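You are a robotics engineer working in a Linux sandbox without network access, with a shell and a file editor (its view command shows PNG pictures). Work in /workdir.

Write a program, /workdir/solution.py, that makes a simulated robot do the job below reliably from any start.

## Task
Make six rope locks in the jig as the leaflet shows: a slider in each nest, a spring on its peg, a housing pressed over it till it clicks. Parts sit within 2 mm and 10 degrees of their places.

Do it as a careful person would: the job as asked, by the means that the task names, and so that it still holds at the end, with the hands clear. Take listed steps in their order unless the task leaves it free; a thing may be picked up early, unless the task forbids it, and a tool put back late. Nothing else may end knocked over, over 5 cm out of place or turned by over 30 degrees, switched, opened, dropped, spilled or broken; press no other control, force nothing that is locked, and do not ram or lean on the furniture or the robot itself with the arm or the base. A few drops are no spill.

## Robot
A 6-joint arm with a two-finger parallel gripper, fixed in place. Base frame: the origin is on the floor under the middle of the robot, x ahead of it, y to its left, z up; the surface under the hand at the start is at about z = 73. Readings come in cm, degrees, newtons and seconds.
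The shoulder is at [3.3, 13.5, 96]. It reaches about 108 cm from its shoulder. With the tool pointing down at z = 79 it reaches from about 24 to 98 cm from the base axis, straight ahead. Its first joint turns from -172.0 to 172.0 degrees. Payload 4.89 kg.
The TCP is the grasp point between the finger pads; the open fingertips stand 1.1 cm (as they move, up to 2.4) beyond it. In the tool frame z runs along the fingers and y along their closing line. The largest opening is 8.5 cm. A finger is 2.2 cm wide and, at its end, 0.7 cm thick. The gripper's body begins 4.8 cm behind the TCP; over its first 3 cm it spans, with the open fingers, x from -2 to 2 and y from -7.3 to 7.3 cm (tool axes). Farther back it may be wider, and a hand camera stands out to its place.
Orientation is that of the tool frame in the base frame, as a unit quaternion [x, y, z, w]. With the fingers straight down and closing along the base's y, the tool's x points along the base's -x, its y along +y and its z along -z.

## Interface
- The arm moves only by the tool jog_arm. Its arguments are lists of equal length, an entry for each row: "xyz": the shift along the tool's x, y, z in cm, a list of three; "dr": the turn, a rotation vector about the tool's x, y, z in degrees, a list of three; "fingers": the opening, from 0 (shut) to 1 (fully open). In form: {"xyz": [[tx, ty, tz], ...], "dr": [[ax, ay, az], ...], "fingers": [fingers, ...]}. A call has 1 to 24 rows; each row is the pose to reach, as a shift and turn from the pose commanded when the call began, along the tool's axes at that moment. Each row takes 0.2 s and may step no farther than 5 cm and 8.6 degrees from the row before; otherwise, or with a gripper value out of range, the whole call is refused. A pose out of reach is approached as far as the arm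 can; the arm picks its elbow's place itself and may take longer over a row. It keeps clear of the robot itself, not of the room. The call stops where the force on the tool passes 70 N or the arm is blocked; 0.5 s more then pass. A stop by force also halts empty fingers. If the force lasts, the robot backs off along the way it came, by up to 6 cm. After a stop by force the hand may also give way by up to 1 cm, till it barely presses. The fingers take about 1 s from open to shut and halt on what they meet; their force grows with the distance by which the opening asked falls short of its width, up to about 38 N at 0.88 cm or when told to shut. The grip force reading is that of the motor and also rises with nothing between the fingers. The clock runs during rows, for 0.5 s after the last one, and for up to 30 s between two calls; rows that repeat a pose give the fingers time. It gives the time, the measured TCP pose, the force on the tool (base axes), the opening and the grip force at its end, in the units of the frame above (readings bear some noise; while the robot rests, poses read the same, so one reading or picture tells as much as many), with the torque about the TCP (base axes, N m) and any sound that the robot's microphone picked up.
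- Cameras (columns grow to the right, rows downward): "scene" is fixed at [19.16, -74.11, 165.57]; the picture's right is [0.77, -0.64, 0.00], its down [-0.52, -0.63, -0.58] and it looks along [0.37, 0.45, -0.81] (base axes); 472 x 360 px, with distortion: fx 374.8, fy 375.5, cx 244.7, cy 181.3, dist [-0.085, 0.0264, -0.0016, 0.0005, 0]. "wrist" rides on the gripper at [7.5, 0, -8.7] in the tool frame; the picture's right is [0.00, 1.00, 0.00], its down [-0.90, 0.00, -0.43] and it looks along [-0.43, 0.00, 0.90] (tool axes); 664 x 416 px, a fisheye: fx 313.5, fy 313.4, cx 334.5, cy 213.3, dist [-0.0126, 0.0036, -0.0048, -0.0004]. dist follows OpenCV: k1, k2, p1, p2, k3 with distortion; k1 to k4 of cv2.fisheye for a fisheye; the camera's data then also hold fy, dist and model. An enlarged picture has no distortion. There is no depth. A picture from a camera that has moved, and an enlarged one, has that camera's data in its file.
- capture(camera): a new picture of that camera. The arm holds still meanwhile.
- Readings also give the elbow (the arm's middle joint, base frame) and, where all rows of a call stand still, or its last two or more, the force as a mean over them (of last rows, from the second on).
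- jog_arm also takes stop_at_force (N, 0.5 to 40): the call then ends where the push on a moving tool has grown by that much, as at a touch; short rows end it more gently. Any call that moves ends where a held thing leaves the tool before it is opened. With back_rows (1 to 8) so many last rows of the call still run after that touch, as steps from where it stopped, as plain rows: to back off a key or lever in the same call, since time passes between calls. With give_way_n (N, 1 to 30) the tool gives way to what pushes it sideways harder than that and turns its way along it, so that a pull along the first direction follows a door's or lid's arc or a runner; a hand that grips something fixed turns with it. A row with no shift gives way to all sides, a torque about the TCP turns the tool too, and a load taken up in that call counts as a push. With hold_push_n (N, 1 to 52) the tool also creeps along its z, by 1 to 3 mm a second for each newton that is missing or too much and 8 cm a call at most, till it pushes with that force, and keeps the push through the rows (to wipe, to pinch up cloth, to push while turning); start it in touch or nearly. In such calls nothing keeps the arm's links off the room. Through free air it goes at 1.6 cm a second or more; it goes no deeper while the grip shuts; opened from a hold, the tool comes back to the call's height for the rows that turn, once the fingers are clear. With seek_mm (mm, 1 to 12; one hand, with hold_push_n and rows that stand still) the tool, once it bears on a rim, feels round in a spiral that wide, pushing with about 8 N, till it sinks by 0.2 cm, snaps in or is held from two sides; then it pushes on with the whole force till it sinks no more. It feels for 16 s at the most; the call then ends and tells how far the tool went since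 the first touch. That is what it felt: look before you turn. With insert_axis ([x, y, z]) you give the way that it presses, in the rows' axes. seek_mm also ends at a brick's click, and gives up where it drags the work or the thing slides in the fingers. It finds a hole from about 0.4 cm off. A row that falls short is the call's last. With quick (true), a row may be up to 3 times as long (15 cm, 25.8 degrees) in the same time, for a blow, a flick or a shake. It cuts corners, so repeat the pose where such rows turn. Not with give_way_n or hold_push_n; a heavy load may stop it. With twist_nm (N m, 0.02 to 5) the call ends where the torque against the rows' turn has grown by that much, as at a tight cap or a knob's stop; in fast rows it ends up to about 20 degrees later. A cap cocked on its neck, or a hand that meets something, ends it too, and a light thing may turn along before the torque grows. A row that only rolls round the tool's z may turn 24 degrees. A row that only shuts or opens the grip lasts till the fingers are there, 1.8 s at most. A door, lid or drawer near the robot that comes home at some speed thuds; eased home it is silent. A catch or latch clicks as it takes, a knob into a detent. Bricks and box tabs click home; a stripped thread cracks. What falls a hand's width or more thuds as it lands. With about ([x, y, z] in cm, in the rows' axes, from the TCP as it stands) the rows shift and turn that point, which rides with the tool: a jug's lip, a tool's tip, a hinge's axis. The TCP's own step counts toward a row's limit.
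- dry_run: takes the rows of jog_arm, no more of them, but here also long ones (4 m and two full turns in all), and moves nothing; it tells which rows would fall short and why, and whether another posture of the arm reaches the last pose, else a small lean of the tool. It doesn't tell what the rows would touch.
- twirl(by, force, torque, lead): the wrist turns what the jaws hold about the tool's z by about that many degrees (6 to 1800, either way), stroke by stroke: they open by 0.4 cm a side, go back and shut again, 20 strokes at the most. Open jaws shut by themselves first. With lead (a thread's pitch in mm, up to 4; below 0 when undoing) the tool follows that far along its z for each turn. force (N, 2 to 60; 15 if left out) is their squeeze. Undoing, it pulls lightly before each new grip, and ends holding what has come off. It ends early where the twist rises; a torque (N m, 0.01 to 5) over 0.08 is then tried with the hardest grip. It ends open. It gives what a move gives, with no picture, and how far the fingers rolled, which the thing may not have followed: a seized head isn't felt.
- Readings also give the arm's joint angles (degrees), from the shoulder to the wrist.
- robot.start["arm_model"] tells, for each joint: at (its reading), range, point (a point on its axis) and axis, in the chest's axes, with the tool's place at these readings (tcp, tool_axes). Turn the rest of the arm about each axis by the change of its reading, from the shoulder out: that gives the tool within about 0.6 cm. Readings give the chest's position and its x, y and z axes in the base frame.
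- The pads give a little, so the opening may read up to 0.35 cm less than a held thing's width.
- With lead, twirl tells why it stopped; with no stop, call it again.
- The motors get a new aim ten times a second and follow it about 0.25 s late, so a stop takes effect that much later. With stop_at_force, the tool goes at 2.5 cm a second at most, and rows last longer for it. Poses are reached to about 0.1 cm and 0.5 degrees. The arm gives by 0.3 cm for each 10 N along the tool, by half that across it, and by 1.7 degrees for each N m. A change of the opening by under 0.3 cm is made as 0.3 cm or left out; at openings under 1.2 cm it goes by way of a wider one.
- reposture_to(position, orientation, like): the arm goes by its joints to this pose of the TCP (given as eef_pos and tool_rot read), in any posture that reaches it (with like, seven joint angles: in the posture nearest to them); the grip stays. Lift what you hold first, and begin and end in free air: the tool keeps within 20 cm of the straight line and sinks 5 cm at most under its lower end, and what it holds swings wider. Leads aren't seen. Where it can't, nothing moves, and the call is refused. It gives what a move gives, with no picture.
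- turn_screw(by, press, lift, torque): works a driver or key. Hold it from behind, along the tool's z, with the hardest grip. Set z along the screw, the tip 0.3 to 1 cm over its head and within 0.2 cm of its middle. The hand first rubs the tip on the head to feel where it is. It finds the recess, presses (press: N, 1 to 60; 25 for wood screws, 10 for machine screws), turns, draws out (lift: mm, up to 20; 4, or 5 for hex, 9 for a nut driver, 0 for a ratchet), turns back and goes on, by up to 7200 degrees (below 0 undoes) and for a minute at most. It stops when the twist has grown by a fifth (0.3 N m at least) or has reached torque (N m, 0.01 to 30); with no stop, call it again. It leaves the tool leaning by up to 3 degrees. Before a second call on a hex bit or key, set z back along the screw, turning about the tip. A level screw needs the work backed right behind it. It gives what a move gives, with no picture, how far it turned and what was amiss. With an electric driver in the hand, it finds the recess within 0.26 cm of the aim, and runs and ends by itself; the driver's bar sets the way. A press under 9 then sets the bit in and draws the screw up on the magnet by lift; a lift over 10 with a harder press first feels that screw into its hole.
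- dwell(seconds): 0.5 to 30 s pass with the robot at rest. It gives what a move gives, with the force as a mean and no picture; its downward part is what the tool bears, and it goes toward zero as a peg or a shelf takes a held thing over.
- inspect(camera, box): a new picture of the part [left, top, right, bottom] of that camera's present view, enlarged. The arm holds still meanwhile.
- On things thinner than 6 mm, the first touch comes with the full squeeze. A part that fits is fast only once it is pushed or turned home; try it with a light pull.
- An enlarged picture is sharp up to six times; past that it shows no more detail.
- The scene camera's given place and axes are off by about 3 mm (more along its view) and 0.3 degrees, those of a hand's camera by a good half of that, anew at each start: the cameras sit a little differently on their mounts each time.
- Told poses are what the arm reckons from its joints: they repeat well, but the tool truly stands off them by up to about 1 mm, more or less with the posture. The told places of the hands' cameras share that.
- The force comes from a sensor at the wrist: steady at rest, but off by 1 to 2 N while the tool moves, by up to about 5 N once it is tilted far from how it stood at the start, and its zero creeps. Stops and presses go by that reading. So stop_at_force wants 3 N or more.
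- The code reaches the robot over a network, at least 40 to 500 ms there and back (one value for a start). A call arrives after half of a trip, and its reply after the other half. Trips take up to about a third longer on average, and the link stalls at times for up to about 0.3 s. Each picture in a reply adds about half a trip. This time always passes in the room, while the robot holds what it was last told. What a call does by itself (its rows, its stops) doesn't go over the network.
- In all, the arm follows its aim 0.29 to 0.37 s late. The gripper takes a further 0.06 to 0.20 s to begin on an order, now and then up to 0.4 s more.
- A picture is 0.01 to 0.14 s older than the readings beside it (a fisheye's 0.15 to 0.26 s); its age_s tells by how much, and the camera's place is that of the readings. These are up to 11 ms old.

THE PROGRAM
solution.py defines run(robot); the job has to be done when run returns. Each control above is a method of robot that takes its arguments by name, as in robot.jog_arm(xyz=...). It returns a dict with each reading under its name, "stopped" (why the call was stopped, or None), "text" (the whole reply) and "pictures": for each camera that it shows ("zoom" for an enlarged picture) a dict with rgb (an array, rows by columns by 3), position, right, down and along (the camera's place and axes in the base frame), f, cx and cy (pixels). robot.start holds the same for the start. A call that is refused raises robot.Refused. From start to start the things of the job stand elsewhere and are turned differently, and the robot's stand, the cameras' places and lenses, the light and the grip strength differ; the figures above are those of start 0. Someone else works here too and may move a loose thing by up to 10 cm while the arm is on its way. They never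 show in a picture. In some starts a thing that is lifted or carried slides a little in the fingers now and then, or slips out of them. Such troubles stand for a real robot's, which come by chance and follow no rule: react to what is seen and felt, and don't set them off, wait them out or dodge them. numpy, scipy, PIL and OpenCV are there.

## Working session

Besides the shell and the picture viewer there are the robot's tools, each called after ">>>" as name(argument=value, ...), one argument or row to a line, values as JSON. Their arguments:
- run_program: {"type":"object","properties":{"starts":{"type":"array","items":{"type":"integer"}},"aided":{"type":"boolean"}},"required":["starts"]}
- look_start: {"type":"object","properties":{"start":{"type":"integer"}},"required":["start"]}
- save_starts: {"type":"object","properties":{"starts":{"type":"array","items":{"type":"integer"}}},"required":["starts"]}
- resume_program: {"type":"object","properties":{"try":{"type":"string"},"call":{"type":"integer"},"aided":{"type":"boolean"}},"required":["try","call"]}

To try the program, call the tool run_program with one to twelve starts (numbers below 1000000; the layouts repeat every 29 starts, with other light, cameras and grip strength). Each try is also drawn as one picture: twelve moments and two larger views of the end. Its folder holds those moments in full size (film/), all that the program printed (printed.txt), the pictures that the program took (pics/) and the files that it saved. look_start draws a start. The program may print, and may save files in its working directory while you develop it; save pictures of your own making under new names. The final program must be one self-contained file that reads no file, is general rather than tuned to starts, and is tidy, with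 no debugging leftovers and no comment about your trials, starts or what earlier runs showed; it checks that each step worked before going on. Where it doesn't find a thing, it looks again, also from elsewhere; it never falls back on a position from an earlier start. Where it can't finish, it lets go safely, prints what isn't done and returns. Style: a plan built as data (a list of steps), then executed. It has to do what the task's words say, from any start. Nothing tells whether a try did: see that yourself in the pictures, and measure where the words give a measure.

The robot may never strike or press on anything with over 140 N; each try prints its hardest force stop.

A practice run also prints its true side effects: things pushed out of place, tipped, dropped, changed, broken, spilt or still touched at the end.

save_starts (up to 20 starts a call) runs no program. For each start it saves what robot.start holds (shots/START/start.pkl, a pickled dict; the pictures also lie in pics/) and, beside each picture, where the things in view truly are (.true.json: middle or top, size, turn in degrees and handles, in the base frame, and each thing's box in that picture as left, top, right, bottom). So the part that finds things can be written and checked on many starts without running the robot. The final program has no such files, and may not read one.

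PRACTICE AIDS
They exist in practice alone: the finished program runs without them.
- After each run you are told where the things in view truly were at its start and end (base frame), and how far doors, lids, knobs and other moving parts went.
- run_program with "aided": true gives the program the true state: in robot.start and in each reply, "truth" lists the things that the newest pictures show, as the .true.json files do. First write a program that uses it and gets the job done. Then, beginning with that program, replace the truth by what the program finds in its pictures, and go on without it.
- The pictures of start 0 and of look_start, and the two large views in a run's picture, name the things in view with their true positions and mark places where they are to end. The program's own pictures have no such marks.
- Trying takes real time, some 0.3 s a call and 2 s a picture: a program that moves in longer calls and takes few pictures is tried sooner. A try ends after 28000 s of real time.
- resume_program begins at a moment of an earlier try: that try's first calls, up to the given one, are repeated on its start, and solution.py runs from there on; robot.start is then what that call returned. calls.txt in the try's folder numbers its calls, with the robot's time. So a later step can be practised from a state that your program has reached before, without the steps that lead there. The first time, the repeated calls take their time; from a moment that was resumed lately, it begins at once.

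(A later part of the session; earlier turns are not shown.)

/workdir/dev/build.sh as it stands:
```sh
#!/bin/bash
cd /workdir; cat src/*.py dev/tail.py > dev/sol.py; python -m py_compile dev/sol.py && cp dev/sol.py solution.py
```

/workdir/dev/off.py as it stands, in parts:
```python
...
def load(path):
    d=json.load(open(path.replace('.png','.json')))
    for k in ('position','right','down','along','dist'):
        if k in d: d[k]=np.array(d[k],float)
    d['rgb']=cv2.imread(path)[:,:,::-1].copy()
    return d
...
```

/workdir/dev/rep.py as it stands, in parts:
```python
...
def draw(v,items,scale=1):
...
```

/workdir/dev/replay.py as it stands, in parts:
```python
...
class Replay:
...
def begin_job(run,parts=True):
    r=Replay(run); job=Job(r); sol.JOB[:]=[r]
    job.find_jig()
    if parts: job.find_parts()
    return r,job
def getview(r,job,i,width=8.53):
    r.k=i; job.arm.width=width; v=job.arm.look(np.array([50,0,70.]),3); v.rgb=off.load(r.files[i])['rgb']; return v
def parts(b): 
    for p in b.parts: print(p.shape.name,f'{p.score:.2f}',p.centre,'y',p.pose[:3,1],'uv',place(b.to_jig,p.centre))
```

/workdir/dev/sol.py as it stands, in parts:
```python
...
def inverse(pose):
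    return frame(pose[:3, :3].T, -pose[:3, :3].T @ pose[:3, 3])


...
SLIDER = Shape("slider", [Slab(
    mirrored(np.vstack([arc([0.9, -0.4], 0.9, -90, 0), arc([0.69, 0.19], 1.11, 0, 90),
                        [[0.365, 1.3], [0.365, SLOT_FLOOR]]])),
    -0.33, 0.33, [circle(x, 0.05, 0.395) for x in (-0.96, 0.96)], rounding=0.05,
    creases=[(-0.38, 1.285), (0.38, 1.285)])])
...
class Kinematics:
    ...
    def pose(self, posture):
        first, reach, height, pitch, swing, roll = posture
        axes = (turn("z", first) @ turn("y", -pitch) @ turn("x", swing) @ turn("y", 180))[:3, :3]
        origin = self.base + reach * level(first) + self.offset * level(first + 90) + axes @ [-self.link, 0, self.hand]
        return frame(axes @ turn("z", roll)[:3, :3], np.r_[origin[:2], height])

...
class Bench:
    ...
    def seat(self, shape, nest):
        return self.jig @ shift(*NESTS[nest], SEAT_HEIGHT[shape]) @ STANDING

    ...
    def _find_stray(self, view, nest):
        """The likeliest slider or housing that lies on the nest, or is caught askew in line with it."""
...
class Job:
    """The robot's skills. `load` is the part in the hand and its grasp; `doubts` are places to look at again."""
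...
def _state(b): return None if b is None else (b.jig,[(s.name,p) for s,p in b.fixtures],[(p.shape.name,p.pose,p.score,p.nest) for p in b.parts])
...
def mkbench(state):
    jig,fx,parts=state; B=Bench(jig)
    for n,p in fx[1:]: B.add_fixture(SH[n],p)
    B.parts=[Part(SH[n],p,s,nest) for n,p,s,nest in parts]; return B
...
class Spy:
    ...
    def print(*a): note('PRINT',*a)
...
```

View /workdir/runs/043_start25/film.png

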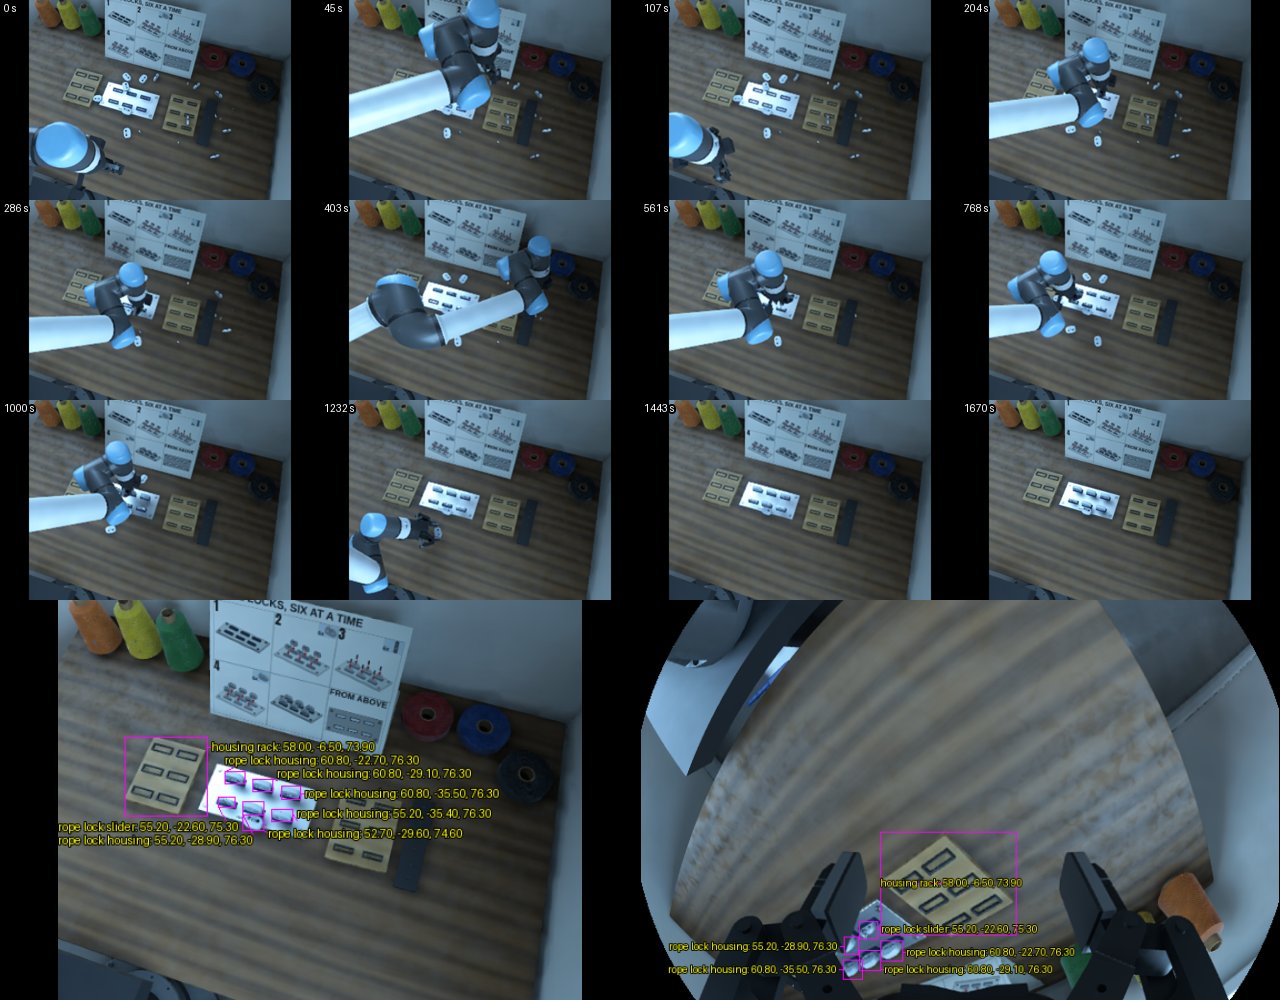

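```bash
cd /workdir/dev; uniq -c ../runs/043_start26/printed.txt | head -30 | cut -c1-130; cat pics.py; cat lib.py; cat replay.py | head -60; ls ../runs/043_start26/pics | wc -l
```

```text
      1 fit slider 1: the move ended early: stopped in row 7: the held thing left the tool; the commanded pose is now the measured
      9 fit slider 1: the slider is not as it was seen before
      2 fit slider 6: the slider is not as it was seen before
      1 fit slider 6: the fingers did not close on the slider
      7 fit slider 6: the slider is not as it was seen before
      1 fit spring 1: the fingers did not close on the slider
      9 fit spring 1: the slider is not as it was seen before
      2 fit spring 6: the slider is not as it was seen before
      1 fit spring 6: no slider could be made ready
      2 fit spring 6: the slider is not as it was seen before
      1 fit spring 6: the fingers did not close on the slider
      4 fit spring 6: the slider is not as it was seen before
      9 fit housing 1: the slider is not as it was seen before
      1 fit housing 1: the fingers did not close on the slider
      1 fit housing 3: the move ended early: stopped in row 12: the held thing left the tool; the commanded pose is now the measur
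      4 fit housing 6: the slider is not as it was seen before
      1 fit housing 6: the fingers did not close on the slider
      5 fit housing 6: the slider is not as it was seen before
      3 complete lock 1: the slider is not as it was seen before
      1 complete lock 1: the fingers did not close on the slider
      6 complete lock 1: the slider is not as it was seen before
      4 complete lock 6: the housing is not as it was seen before
      1 complete lock 6: the slider is not as it was seen before
      3 complete lock 6: the housing is not as it was seen before
      1 complete lock 6: the fingers did not close on the slider
      1 complete lock 6: the housing is not as it was seen before
      1 Not fitted: slider 1, slider 6, spring 1, spring 6, housing 1, housing 6
import cv2,glob,numpy as np,sys
run=sys.argv[1]; idx=[int(a) for a in sys.argv[2:]]
fs=sorted(glob.glob(f'/workdir/runs/{run}/pics/*_zoom.png'),key=lambda f:int(f.split('/')[-1].split('_')[0]))
ims=[cv2.putText(cv2.resize(cv2.imread(fs[i]),(520,520),interpolation=cv2.INTER_AREA),str(i),(5,25),0,0.8,(0,255,255),2) for i in idx]
n=3 if len(ims)!=4 else 2
while len(ims)%n: ims.append(ims[0]*0)
cv2.imwrite('/workdir/dev/o.png',np.vstack([np.hstack(ims[k:k+n]) for k in range(0,len(ims),n)]))
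import numpy as np, pickle, cv2
from scipy.spatial.transform import Rotation as Rot
CAM_T=np.array([7.5,0,-8.7])
a=np.radians(25.5)
CAM_R=np.array([[0,1,0],[-np.cos(a),0,-np.sin(a)],[-np.sin(a),0,np.cos(a)]]).T
def down(yaw, tilt=0):
    return Rot.from_euler('z', yaw, degrees=True) * Rot.from_quat([0,1,0,0]) * Rot.from_euler('y', tilt, degrees=True)
def fish_project(pic, P):
    P=np.atleast_2d(P)-pic['position']
    x,y,z=P@pic['right'],P@pic['down'],P@pic['along']
    r=np.hypot(x,y); th=np.arctan2(r,z); k=pic['dist']
    td=th*(1+k[0]*th**2+k[1]*th**4+k[2]*th**6+k[3]*th**8)
    s=td/np.maximum(r,1e-9)
    return np.c_[pic['cx']+pic['f']*x*s, pic['cy']+pic['fy']*y*s]
def zoom_at(robot,P,half):
    pic=robot.capture(camera='wrist')['pictures']['wrist']
    u,v=fish_project(pic,P)[0]
    h=half/np.linalg.norm(np.array(P)-pic['position'])*pic['f']
    return robot.inspect(camera='wrist',box=[int(max(u-h,0)),int(max(v-h,0)),int(min(u+h,664)),int(min(v+h,416))])
def cam_look(P,yaw,tilt,dist,off=0):
    """tool pose so that the camera's ray (off deg above the axis) hits P at dist"""
    R=down(yaw,tilt)
    o=np.radians(off)
    ray=R.apply(CAM_R@np.array([0,-np.sin(o),np.cos(o)]))
    return np.array(P)-ray*dist-R.apply(CAM_T),R
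def go(robot,p,R):
    r=robot.reposture_to(position=[float(x) for x in p],orientation=[float(x) for x in R.as_quat()])
    return robot.dwell(seconds=0.5)
"""offline replay of a run's pictures with an ideal arm"""
from rep import *
import sol
class Replay:
    Refused=Exception
    def __init__(s,run):
        s.start=pickle.load(open(f"/workdir/shots/{int(run.split('start')[1])%29}/start.pkl",'rb'))
        d=f'/workdir/runs/{run}'
        s.start['pictures']['wrist']=dict(s.start['pictures']['wrist'],**{k:v for k,v in off.load(d+'/pics/000_wrist.png').items()})
        s.files=sorted(glob.glob(d+'/pics/*_zoom.png'),key=lambda f:int(f.split('/')[-1].split('_')[0]))
        s.k=0; s.calls=0; s.pose=frame(Rotation.from_quat(s.start['tool_rot']).as_matrix(),s.start['eef_pos']); s.w=8.53; s.rows=[]
    def jog_arm(s,xyz,dr,fingers,**o):
        s.calls+=1
        rows=[s.pose@frame(Rotation.from_rotvec(r,degrees=True).as_matrix(),x) for x,r in zip(xyz,dr)]
        s.rows.append((s.calls,rows)); s.pose=rows[-1]; s.w=fingers[-1]*8.53
        return dict(eef_pos=s.pose[:3,3],tool_rot=Rotation.from_matrix(s.pose[:3,:3]).as_quat(),grip_width=s.w,contact_force=[0,0,0],text='',stopped=None)
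    def inspect(s,**o):
        s.calls+=1; s.k+=1
        return dict(pictures=dict(zoom=off.load(s.files[s.k-1])))
def begin_job(run,parts=True):
    r=Replay(run); job=Job(r); sol.JOB[:]=[r]
    job.find_jig()
    if parts: job.find_parts()
    return r,job
def getview(r,job,i,width=8.53):
    r.k=i; job.arm.width=width; v=job.arm.look(np.array([50,0,70.]),3); v.rgb=off.load(r.files[i])['rgb']; return v
def parts(b): 
    for p in b.parts: print(p.shape.name,f'{p.score:.2f}',p.centre,'y',p.pose[:3,1],'uv',place(b.to_jig,p.centre))
1104
```

```bash
cd /workdir/dev; bash build.sh; cat rep.py off.py det.py det10.sh | head -120; cat > r25.py <<'E'
from replay import *
import sys
for run in sys.argv[1:]:
    r,job=begin_job(run); print(run,r.k); parts(job.bench)
    pickle.dump((sol._state(job.bench),job.arm.correction),open(f'st_{run}.pkl','wb'))
E
timeout 550 python r25.py 043_start25 043_start26
```

```text
import sys,glob,pickle,numpy as np,cv2
sys.path.insert(0,'/workdir/dev')
from sol import *
import off
def loadrun(d):
    log=pickle.load(open(d+'/log.pkl','rb'))
    files=sorted(glob.glob(d+'/pics/*_zoom.png'),key=lambda f:int(f.split('/')[-1].split('_')[0]))
    return log,files
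def mkview(log,files,i,corr=None):
    e=log['views'][i]; pic=off.load(files[i])
    v=View(pic,e['corr'] if corr is None else corr)
    v.free=np.unpackbits(e['free'])[:v.free.size].reshape(v.free.shape)
    v.rgb=pic['rgb']
    return v
def draw(v,items,scale=1):
    im=np.ascontiguousarray(v.rgb[:,:,::-1]); im=cv2.resize(im,None,fx=scale,fy=scale,interpolation=cv2.INTER_CUBIC)
    for it in items:
        shape,pose=it[:2]; col=it[2] if len(it)>2 else (0,0,255)
        p,_=v.outline(shape,pose)
        for x,y in (v.project(p)+0.5)*scale-0.5:
            if 0<=x<im.shape[1]-1 and 0<=y<im.shape[0]-1: im[int(round(y)),int(round(x))]=col
        if len(it)>3:
            x,y=v.project(pose[:3,3])*scale; cv2.putText(im,it[3],(int(x)+10,int(y)-10),0,0.45,col,1)
    return im
def survey(s,run='017'):
    """calibrated views of a data run"""
    log,files=loadrun(f'/workdir/runs/{run}_start{s}')
    fn=f'/workdir/dev/cal{run}_{s}.pkl'
    import os
    if not os.path.exists(fn):
        jig=log['notes']['jig']; jig=shift(*jig[:3,3])@turn('z',heading(jig[:3,0]))
        pickle.dump(calibrate([mkview(log,files,i,np.eye(4)) for i in range(1,6)],jig),open(fn,'wb'))
    jig,corr=pickle.load(open(fn,'rb'))
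    return log,jig,[mkview(log,files,i,corr) for i in range(len(files))]

class Fake:
    def __init__(s,n): s.start=pickle.load(open(f'/workdir/shots/{n%29}/start.pkl','rb'))
np.set_printoptions(precision=2,suppress=True,linewidth=200)
import numpy as np, cv2, json, glob, os
def load(path):
    d=json.load(open(path.replace('.png','.json')))
    for k in ('position','right','down','along','dist'):
        if k in d: d[k]=np.array(d[k],float)
    d['rgb']=cv2.imread(path)[:,:,::-1].copy()
    return d
def proj(pic,P):
    P=np.asarray(P,float)-pic['position']
    x,y,z=P@pic['right'],P@pic['down'],P@pic['along']
    m=pic.get('model')
    if m=='fisheye':
        r=np.hypot(x,y); th=np.arctan2(r,z); k=pic['dist']
        s=th*(1+k[0]*th**2+k[1]*th**4+k[2]*th**6+k[3]*th**8)/np.maximum(r,1e-9)
        a,b=x*s,y*s
    else:
        a,b=x/z,y/z
        if m=='radial':
            k1,k2,p1,p2,k3=pic['dist']; r2=a*a+b*b; s=1+k1*r2+k2*r2*r2+k3*r2**3
            a,b=a*s+2*p1*a*b+p2*(r2+2*a*a), b*s+p1*(r2+2*b*b)+2*p2*a*b
    return np.stack([pic['cx']+pic['f']*a,pic['cy']+pic.get('fy',pic['f'])*b],-1)
def rect(pic,c,u,v,hw,hh,ppc):
    xs=np.arange(-hw*ppc,hw*ppc+1)/ppc; ys=-np.arange(-hh*ppc,hh*ppc+1)/ppc
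    P=np.array(c,float)+xs[None,:,None]*np.array(u)+ys[:,None,None]*np.array(v)
    uv=proj(pic,P).astype(np.float32)
    return cv2.remap(pic['rgb'],uv[...,0],uv[...,1],cv2.INTER_CUBIC)
def grid(im,hw,hh,ppc,step=0.5):
    im=im[:,:,::-1].copy(); o=im.copy()
    for x in np.arange(-np.floor(hw/step)*step,hw,step):
        X=int(round((x+hw)*ppc)); cv2.line(o,(X,0),(X,im.shape[0]),(0,255,255) if abs(x)>1e-6 else (0,0,255),1)
    for y in np.arange(-np.floor(hh/step)*step,hh,step):
        Y=int(round((hh-y)*ppc)); cv2.line(o,(0,Y),(im.shape[1],Y),(0,255,255) if abs(y)>1e-6 else (0,0,255),1)
    return cv2.addWeighted(im,0.7,o,0.3,0)
def yawv(d): 
    a=np.radians(d); return np.array([np.cos(a),np.sin(a),0]),np.array([-np.sin(a),np.cos(a),0])
import sys,time; sys.path.insert(0,'/workdir/dev')
from rep import *
import sol
from mont import mont
np.set_printoptions(precision=2,suppress=True,linewidth=200)
COL={'slider':(0,0,255),'housing':(0,255,0),'spring':(0,255,255)}
def truth_of(log,s):
    T=dict(log['truth'])
    import json
    for f in glob.glob(f'/workdir/shots/{s}/pics/*.true.json')+glob.glob(f'/workdir/shots/{s}/*.true.json'):
        d=json.load(open(f)); d=d if isinstance(d,list) else d.get('things',[])
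        for t in d: T[(t['name'],tuple(t['centre']))]=t
    return [t for k,t in T.items() if k[0].startswith('rope lock') and 'leaflet' not in k[0]]
def one(s,run='017',show=False):
    log,jig,V=survey(s,run); t0=time.time()
    B=Bench(jig); B.find_fixtures(V[:1]+V[6:]); t1=time.time()
    sol.LOG.clear(); B.study(V[1:]); t2=time.time()
    ims=[draw(v,[(p.shape,p.pose,COL[p.shape.name],f'{p.score:.2f}') for p in B.parts]+[(sh,po,(255,0,255)) for sh,po in B.fixtures]) for v in V[1:]]
    T=truth_of(log,s); out=[]
    for t in T:
        c=[p for p in B.parts if p.shape.name in t['name']]
        p=min(c,key=lambda p:np.linalg.norm(p.centre-t['centre'])) if c else None
        e=np.linalg.norm(p.centre-t['centre']) if p else 99
        tilt=angle_between(p.pose[:3,1],UP) if p else 0
        if e>0.3 or abs(min(tilt,180-tilt)-min(t['tilt'],180-t['tilt']))>6: out.append(f"   BAD {t['name'][10:]} {place(B.to_jig,t['centre']).round(1)} tilt {t['tilt']} e={e:.2f} "+(f"{(p.centre-t['centre']).round(1)} tilt {tilt:.0f} sc {p.score:.2f}" if e<3 else ''))
    far=lambda p,c=T:min(np.linalg.norm(p.centre[:2]-t['centre'][:2]) for t in c)>1
    for p in B.parts:
        if far(p): out.append(f'   extra {p.shape.name} {place(B.to_jig,p.centre).round(1)} {p.score:.2f}')
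    F=[p for v,sp,p,d in sol.LOG if p.score>0 and min(np.linalg.norm(p.centre[:2]-q.centre[:2]) for q in B.parts)>1.5]
    print(s,[len(B.loose(x)) for x in (SLIDER,SPRING,HOUSING)],len(T),f'{t1-t0:.0f}s {t2-t1:.0f}s',len(sol.LOG),'min',[round(float(min([p.score for p in B.loose(x)],default=0)),2) for x in (SLIDER,SPRING,HOUSING)],'false',[round(float(max([p.score for p in F if p.shape is x],default=0)),2) for x in (SLIDER,SPRING,HOUSING)])
    if out: print('\n'.join(out))
    pickle.dump(ims,open(f'/tmp/det{s}.pkl','wb'))
    pickle.dump((jig,[(sh.name,po) for sh,po in B.fixtures],[(p.shape.name,p.pose) for p in B.parts]),open(f'/tmp/bench{s}.pkl','wb'))
if __name__=='__main__':
    for s in sys.argv[1:]: one(int(s))
cd /workdir; bash dev/build.sh; (OMP_NUM_THREADS=1 python3 dev/det.py 0 1 2 3 4 > /tmp/a.txt 2>&1 & OMP_NUM_THREADS=1 python3 dev/det.py 5 6 7 8 9 > /tmp/b.txt 2>&1; wait); cat /tmp/a.txt /tmp/b.txtTraceback (most recent call last):
  File "/workdir/dev/r25.py", line 4, in <module>
    r,job=begin_job(run); print(run,r.k); parts(job.bench)
          ~~~~~~~~~^^^^^
  File "/workdir/dev/replay.py", line 21, in begin_job
    r=Replay(run); job=Job(r); sol.JOB[:]=[r]
  File "/workdir/dev/replay.py", line 7, in __init__
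    s.start=pickle.load(open(f"/workdir/shots/{int(run.split('start')[1])%29}/start.pkl",'rb'))
                        ~~~~^^^^^^^^^^^^^^^^^^^^^^^^^^^^^^^^^^^^^^^^^^^^^^^^^^^^^^^^^^^^^^^^^^
FileNotFoundError: [Errno 2] No such file or directory: '/workdir/shots/25/start.pkl'
```

>>> save_starts(
  starts=[25,26,27,28],
)

```text
shots/25: start.pkl, pics/000_scene.true.json, pics/000_wrist.true.json
shots/26: start.pkl, pics/000_scene.true.json, pics/000_wrist.true.json
shots/27: start.pkl, pics/000_scene.true.json, pics/000_wrist.true.json
shots/28: start.pkl, pics/000_scene.true.json, pics/000_wrist.true.json
```

```bash
cd /workdir/dev; nproc; free -m | head -2; timeout 550 python r25.py 043_start25 043_start26
```

```text
2
               total        used        free      shared  buff/cache   available
Mem:            3984         368        3555          13         297        3616
043_start25 25
housing 0.89 [ 69.67 -31.49  73.58] y [ 0.27  0.96 -0.  ] uv [ 2.43 11.68  0.56]
housing 0.80 [ 68.46 -23.94  73.58] y [-0.83  0.56 -0.  ] uv [-5.11 10.46  0.56]
slider 0.79 [ 71.76 -37.03  74.33] y [-0. -0.  1.] uv [ 7.97 13.78  1.3 ]
housing 0.78 [ 63.43 -25.42  74.58] y [-0.54  0.84 -0.  ] uv [-3.63  5.43  1.56]
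housing 0.83 [ 43.84 -32.87  73.58] y [ 0.42 -0.91 -0.  ] uv [  3.86 -14.14   0.55]
housing 0.68 [ 54.73 -15.36  74.26] y [ 0.99  0.12 -0.05] uv [-13.67  -3.28   1.23]
slider 0.89 [ 71.33 -66.08  74.33] y [ 0. -0.  1.] uv [37.03 13.4   1.29]
slider 0.84 [ 55.6  -55.83  75.53] y [-0.  0.  1.] uv [26.8  -2.35  2.49]
slider 0.80 [ 72.65 -55.74  74.33] y [-0.  0.  1.] uv [26.68 14.7   1.3 ]
slider 0.77 [ 56.03 -72.56  74.33] y [0. 0. 1.] uv [43.53 -1.89  1.29]
slider 0.69 [ 44.27 -69.94  74.33] y [-0. -0.  1.] uv [ 40.93 -13.66   1.29]
spring 0.76 [ 72.79 -51.43  74.08] y [0. 0. 1.] uv [22.38 14.83  1.05]
spring 0.80 [ 45.93 -37.71  74.08] y [0. 0. 1.] uv [  8.7  -12.04   1.05]
spring 0.84 [ 60.64 -69.03  74.08] y [0. 0. 1.] uv [39.99  2.71  1.04]
spring 0.78 [ 66.1  -73.34  74.08] y [0. 0. 1.] uv [44.29  8.18  1.04]
spring 0.37 [ 61.38 -66.8   74.08] y [0. 0. 1.] uv [37.76  3.45  1.04]
spring 0.84 [ 45.7  -54.35  74.08] y [0. 0. 1.] uv [ 25.34 -12.25   1.04]
043_start26 16
slider 0.86 [ 72.7  -32.44  74.37] y [-0.  0.  1.] uv [3.41 9.69 1.3 ]
slider 0.76 [ 67.   -25.13  75.37] y [-0.  0.  1.] uv [-3.89  3.98  2.3 ]
housing 0.84 [ 57.73 -24.64  74.63] y [ 0.95 -0.32  0.  ] uv [-4.37 -5.29  1.56]
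housing 0.93 [74.66 -2.68 73.63] y [ 0.86 -0.51  0.  ] uv [-26.35  11.61   0.55]
housing 0.86 [56.92  4.1  73.63] y [-0.95 -0.32 -0.  ] uv [-33.11  -6.13   0.56]
slider 0.85 [ 70.7  -58.75  74.37] y [-0.  0.  1.] uv [29.73  7.73  1.3 ]
slider 0.87 [ 78.74 -63.52  74.37] y [-0.  0.  1.] uv [34.48 15.78  1.3 ]
slider 0.77 [ 65.91 -71.8   74.37] y [-0. -0.  1.] uv [42.78  2.95  1.3 ]
slider 0.83 [ 53.79 -41.47  73.4 ] y [0.73 0.69 0.  ] uv [12.46 -9.21  0.33]
housing 0.93 [ 50.17 -38.07  73.63] y [ 1.   -0.04 -0.  ] uv [  9.07 -12.83   0.56]
housing 0.81 [ 44.21 -30.39  73.63] y [-0.62 -0.78 -0.  ] uv [  1.39 -18.8    0.56]
housing 0.90 [ 45.15 -18.83  73.63] y [ 0.99  0.17 -0.  ] uv [-10.17 -17.87   0.56]
spring 0.83 [ 67.22 -22.36  75.12] y [0. 0. 1.] uv [-6.66  4.2   2.05]
spring 0.78 [ 77.48 -37.1   74.12] y [0. 0. 1.] uv [ 8.07 14.48  1.05]
spring 0.83 [ 58.93 -72.13  74.12] y [0. 0. 1.] uv [43.12 -4.03  1.05]
spring 0.72 [ 53.02 -72.33  74.12] y [0. 0. 1.] uv [43.33 -9.94  1.06]
spring 0.81 [ 50.23 -67.08  74.12] y [0. 0. 1.] uv [ 38.08 -12.73   1.06]
spring 0.67 [ 51.21 -42.18  73.37] y [-0.95 -0.31  0.  ] uv [ 13.18 -11.78   0.3 ]
```

```bash
cd /workdir/dev; python pics.py 043_start25 1 2 3 4 5 13; cp o.png o1.png; cat > q.py <<'E'
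from rep import *
import sys,json
run=sys.argv[1]; P=np.array(eval(sys.argv[2])); 
fs=sorted(glob.glob(f'/workdir/runs/{run}/pics/*_zoom.png'),key=lambda f:int(f.split('/')[-1].split('_')[0]))
out=[]
for i,f in enumerate(fs):
    d=json.load(open(f.replace('.png','.json'))); v=P-np.array(d['position']); z=v@d['along']
    u=np.array([d['cx']+d['f']*(v@d['right'])/z,d['cy']+d['f']*(v@d['down'])/z])
    w=d.get('size') or cv2.imread(f).shape[1::-1]
    if z>0 and (u>0.1*np.array(w)).all() and (u<0.9*np.array(w)).all(): out.append(f"{i}({np.linalg.norm(v):.0f})")
print(' '.join(out[:int(sys.argv[3]) if len(sys.argv)>3 else 60]))
E
python q.py 043_start26 '[53.7,-41.4,73.3]' 40;  python q.py 043_start26 '[68.1,-43.3,73.3]' 40
```

```text
0(51) 12(38) 13(43) 50(30) 150(30) 217(30) 237(30) 305(29) 382(30) 408(29) 461(29) 505(29)
0(54) 1(38) 3(27) 4(27) 9(36) 20(29) 21(28) 24(31) 25(29) 28(31) 29(29) 31(32) 32(30) 34(32) 35(30) 37(32) 38(30) 40(32) 41(30) 44(32) 45(29) 47(32) 48(30) 51(31) 52(29) 55(31) 56(29) 59(31) 60(29) 62(32) 65(32) 69(31) 70(29) 73(31) 74(29) 77(31) 78(29) 80(32) 81(30) 85(31)
```

View /workdir/dev/o1.png

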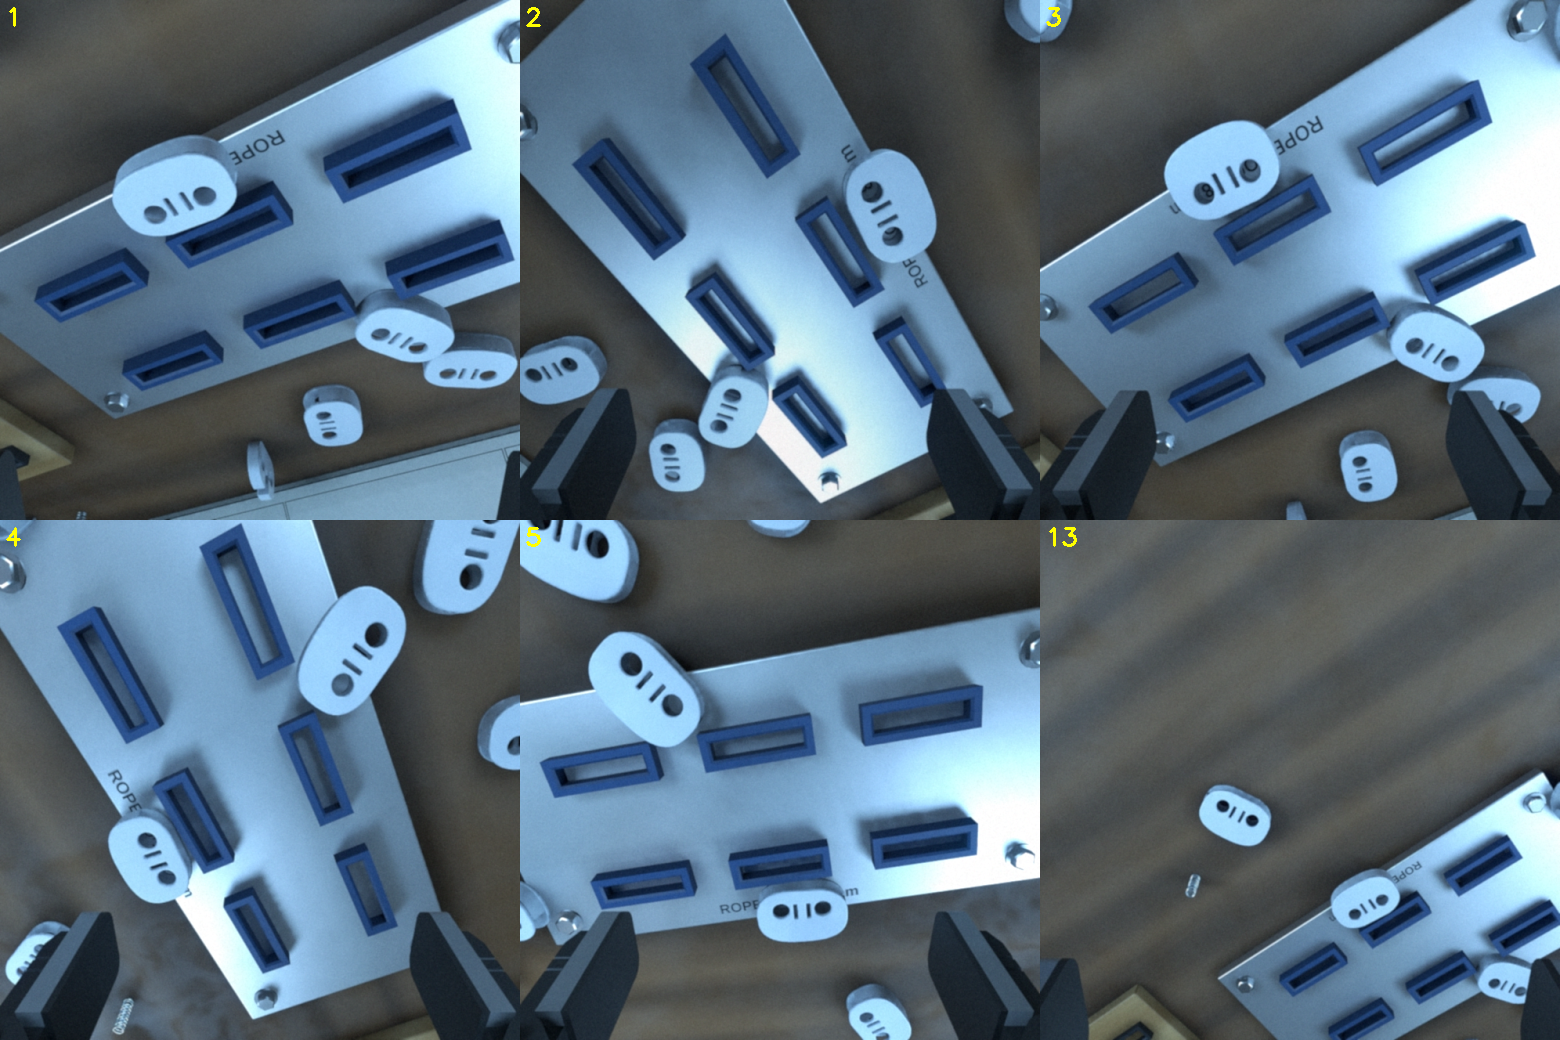

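```bash
cd /workdir/dev; python pics.py 043_start26 28 29 30 31 32 33
```

```text
(no output)
```

View /workdir/dev/o.png

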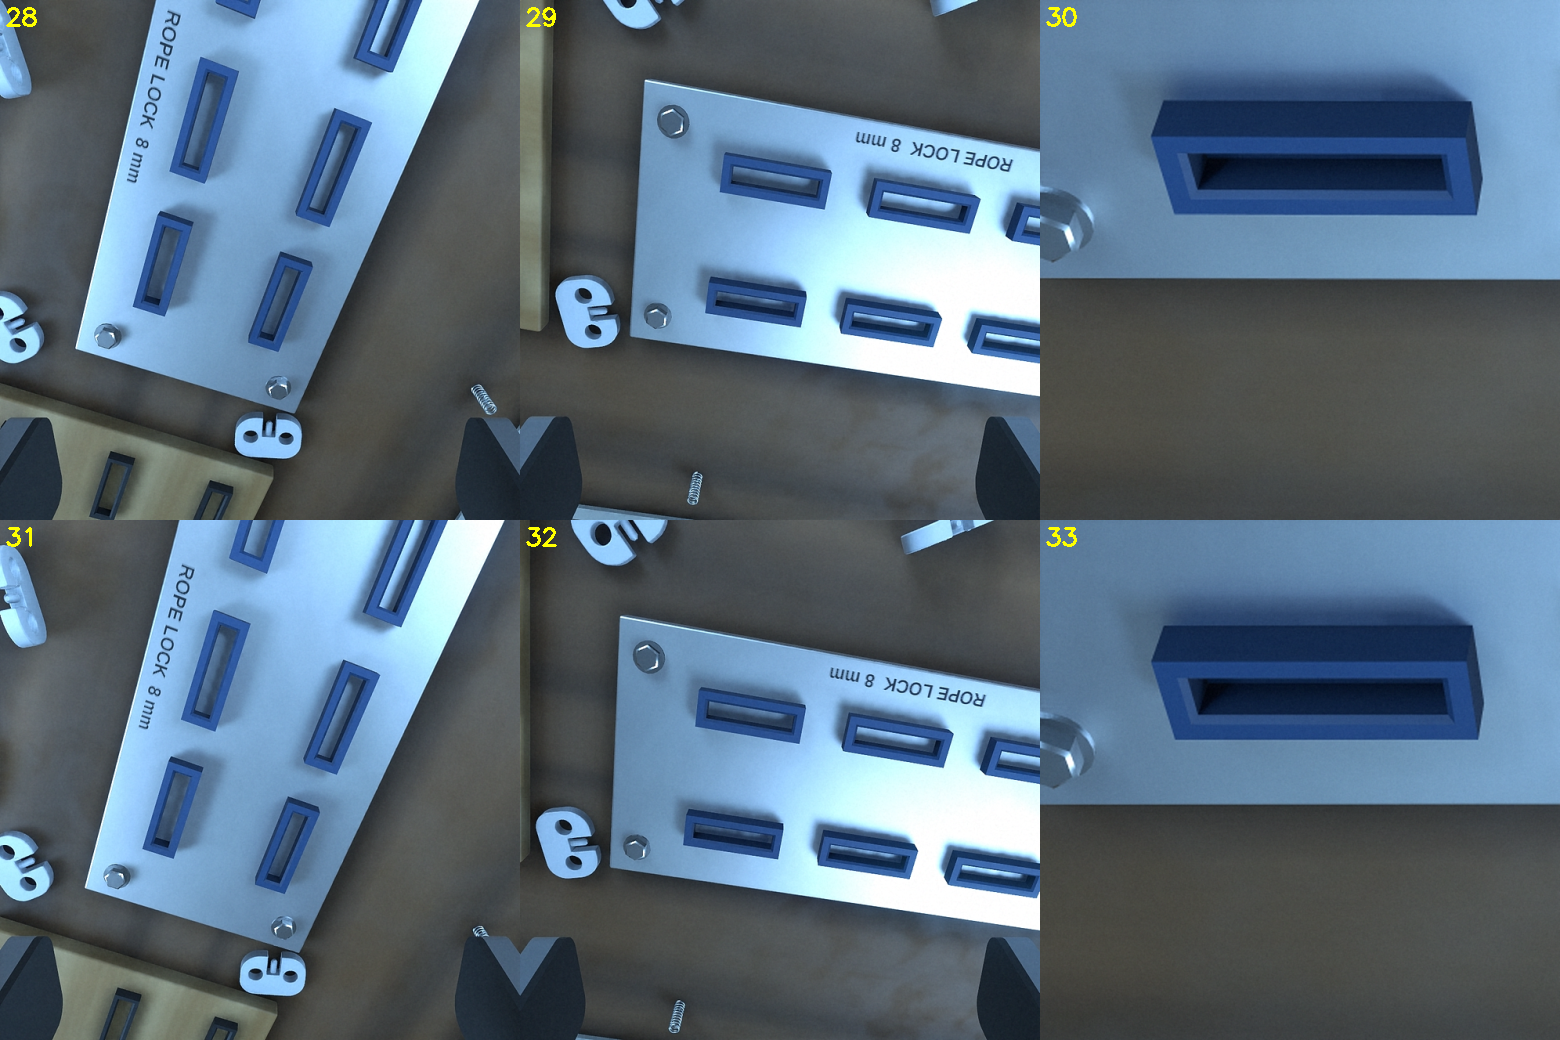

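```bash
cd /workdir/dev; cat aud.py; cat > r26.py <<'E'
from replay import *
run='043_start26'; r=Replay(run); job=Job(r); sol.JOB[:]=[r]
st,corr=pickle.load(open(f'st_{run}.pkl','rb')); job.arm.correction=corr; job.bench=sol.mkbench(st)
ims=[]
for i in (22,26,30):
    v=getview(r,job,i); s=job.bench._find_stray(v,0); print(i,s.shape.name,s.score,(inverse(job.bench.seat(SLIDER,0))@s.pose)[:3,3],s.pose[2,:3])
    ims.append(cv2.resize(draw(v,[(s.shape,s.pose)]),(500,500),interpolation=cv2.INTER_NEAREST))
cv2.imwrite('o.png',np.hstack(ims))
E
python r26.py; cp o.png o1.png; python q.py 043_start25 '[61.38,-66.8,74]' 60
```

```text
from rep import *
import sol
N=[]; sol.note=lambda *a: N.append(' '.join(map(sol._f,a)))
for arg in sys.argv[1:]:
  run,ids=arg.split(':'); log,files=loadrun('/workdir/runs/'+run); job=Job(Fake(int(run.split('start')[1])))
  for i in map(int,ids.split(',')):
    w=log['views'][i]; job.bench=b=mkbench(w['state']); n=min(range(6),key=lambda n:np.linalg.norm(b.seat(SPRING,n)[:3,3]-w['point']))
    N.clear(); t=time.time(); r=b.read_nest(mkview(log,files,i),n); print(run,i,len(r),round(time.time()-t,1),N)
    for p in b.loose():
        if apart(p.pose,b.seat(SLIDER,n))<2.5 and p.shape is not SPRING:
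            g=job.planner(p).cramped_grasp(p); print('    ',p.shape.name,g and (round(float(g.width),2),round(g.attitude[2,1]),g.tool[:3,2]))
22 slider 0.7538263677170132 [-0.81  0.62  1.3 ] [-0.04 -0.76  0.65]
26 slider 0.7472680882302248 [-0.79  0.65  1.35] [-0.06 -0.76  0.65]
30 slider 0.7545247241359588 [-0.84  0.83  1.53] [-0.27 -0.7   0.66]
0(60) 10(37) 11(43) 47(37) 48(44) 50(23) 72(19) 76(18) 77(26) 78(26) 79(19) 80(26) 81(26) 82(18) 83(26) 84(26) 85(19) 86(26) 87(26) 88(19) 89(26) 90(26) 91(18) 92(26) 93(26) 94(18) 120(36) 157(36) 177(36) 196(38) 217(36) 236(38)
```

View /workdir/dev/o1.png

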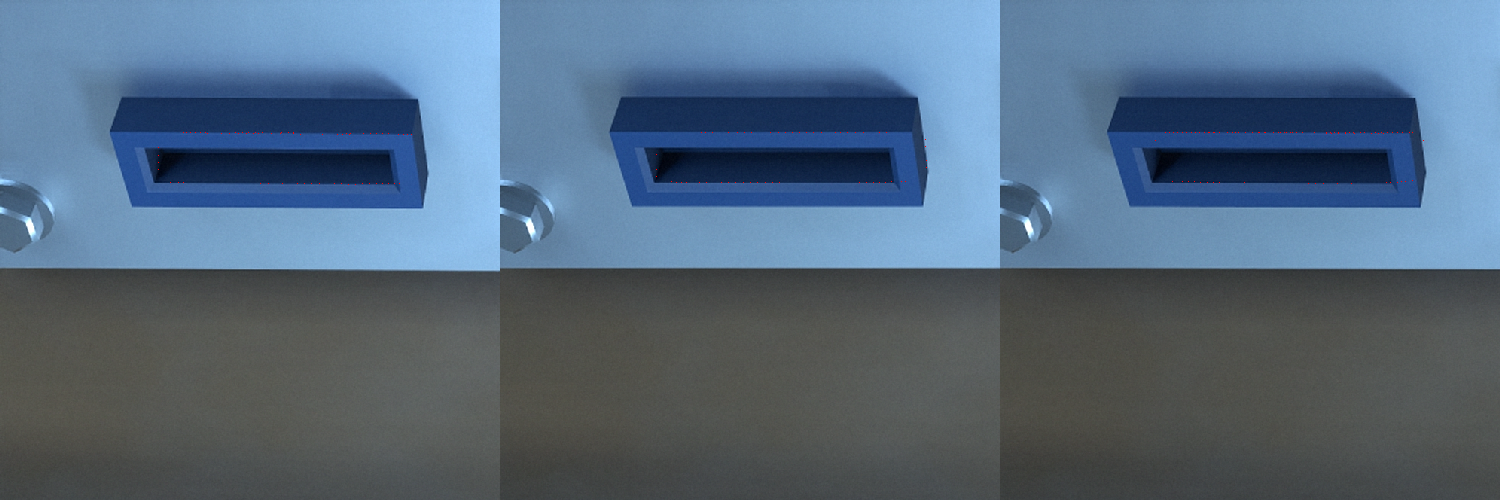

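```bash
cd /workdir/dev; python pics.py 043_start25 76 77 78 79 88 94
```

```text
(no output)
```

View /workdir/dev/o.png

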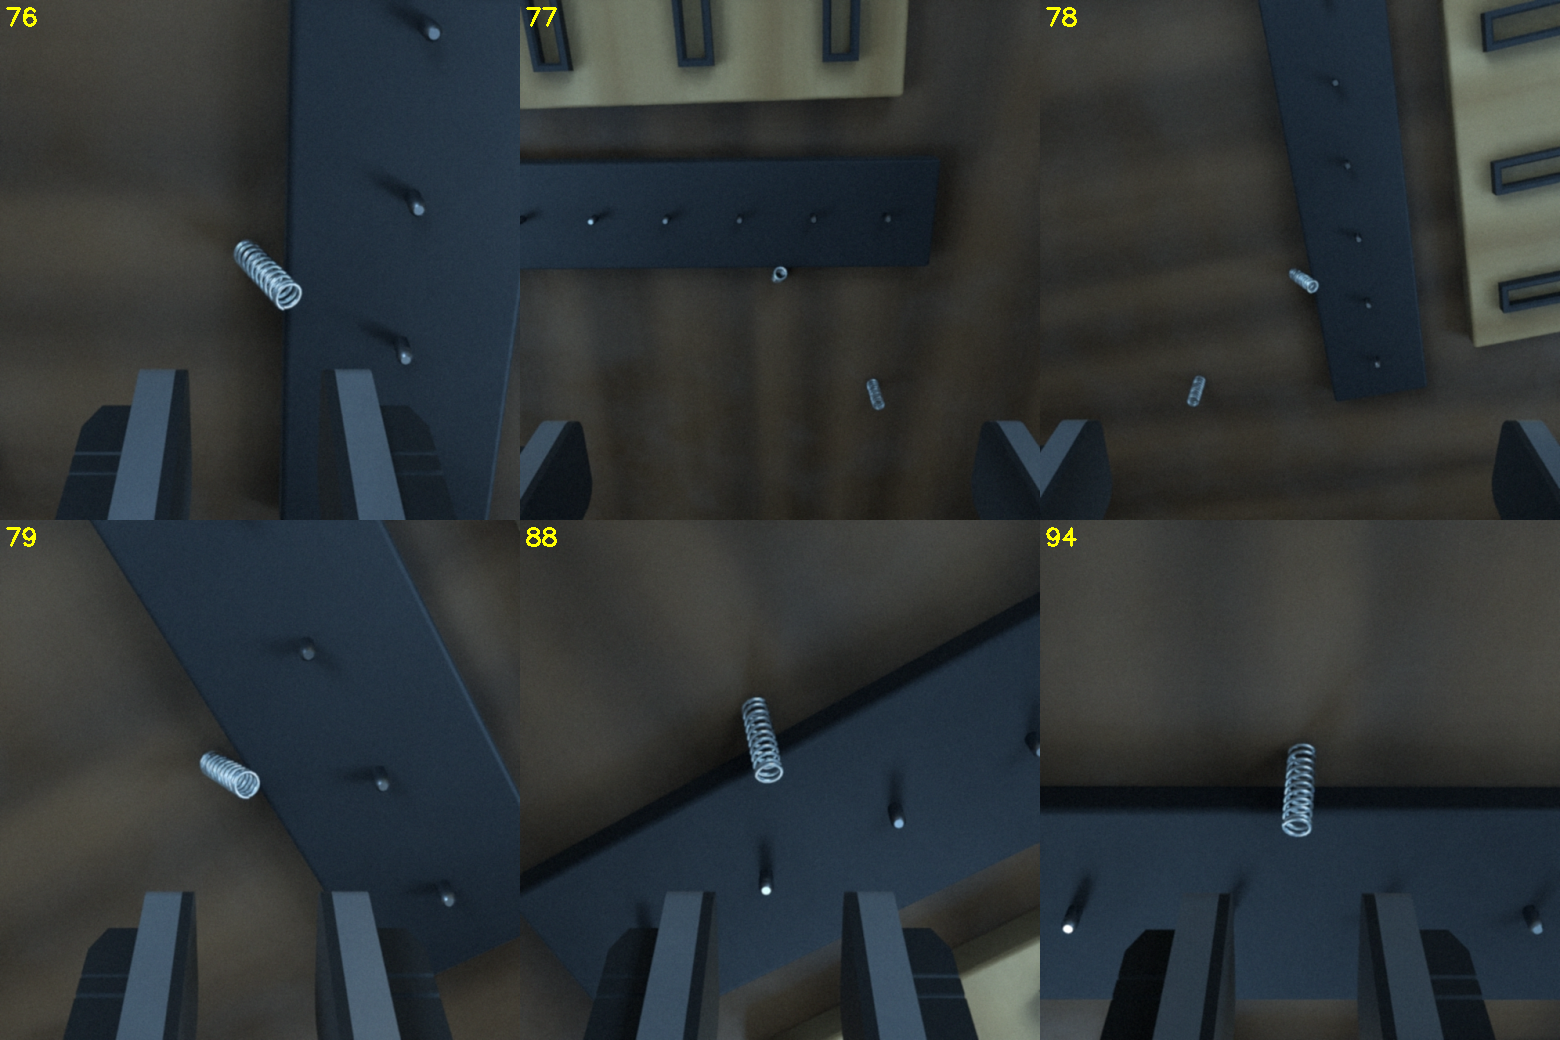

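```bash
cd /workdir/dev; python - <<'E'
import glob,cv2,numpy as np
runs=sorted(glob.glob('/workdir/runs/03[3-7]_*'))+sorted(glob.glob('/workdir/runs/043_*'))
ims=[]
for r in runs:
    fs=sorted(glob.glob(r+'/pics/*_zoom.png'),key=lambda f:int(f.split('/')[-1].split('_')[0]))
    if len(fs)<3: continue
    ims.append(cv2.putText(cv2.resize(cv2.imread(fs[9]),(230,230),interpolation=cv2.INTER_AREA),r.split('start')[1],(5,20),0,0.6,(0,255,255),2))
print(len(ims))
while len(ims)%6: ims.append(ims[0]*0)
cv2.imwrite('o.png',np.vstack([np.hstack(ims[k:k+6]) for k in range(0,len(ims),6)]))
E
python -c "import mujoco" ; python -c "import pybullet"; df -h /workdir | tail -1
```

```text
30
/dev/vda        252G  5.4G   76G   7% /Traceback (most recent call last):
  File "<string>", line 1, in <module>
    import pybullet
ModuleNotFoundError: No module named 'pybullet'
```

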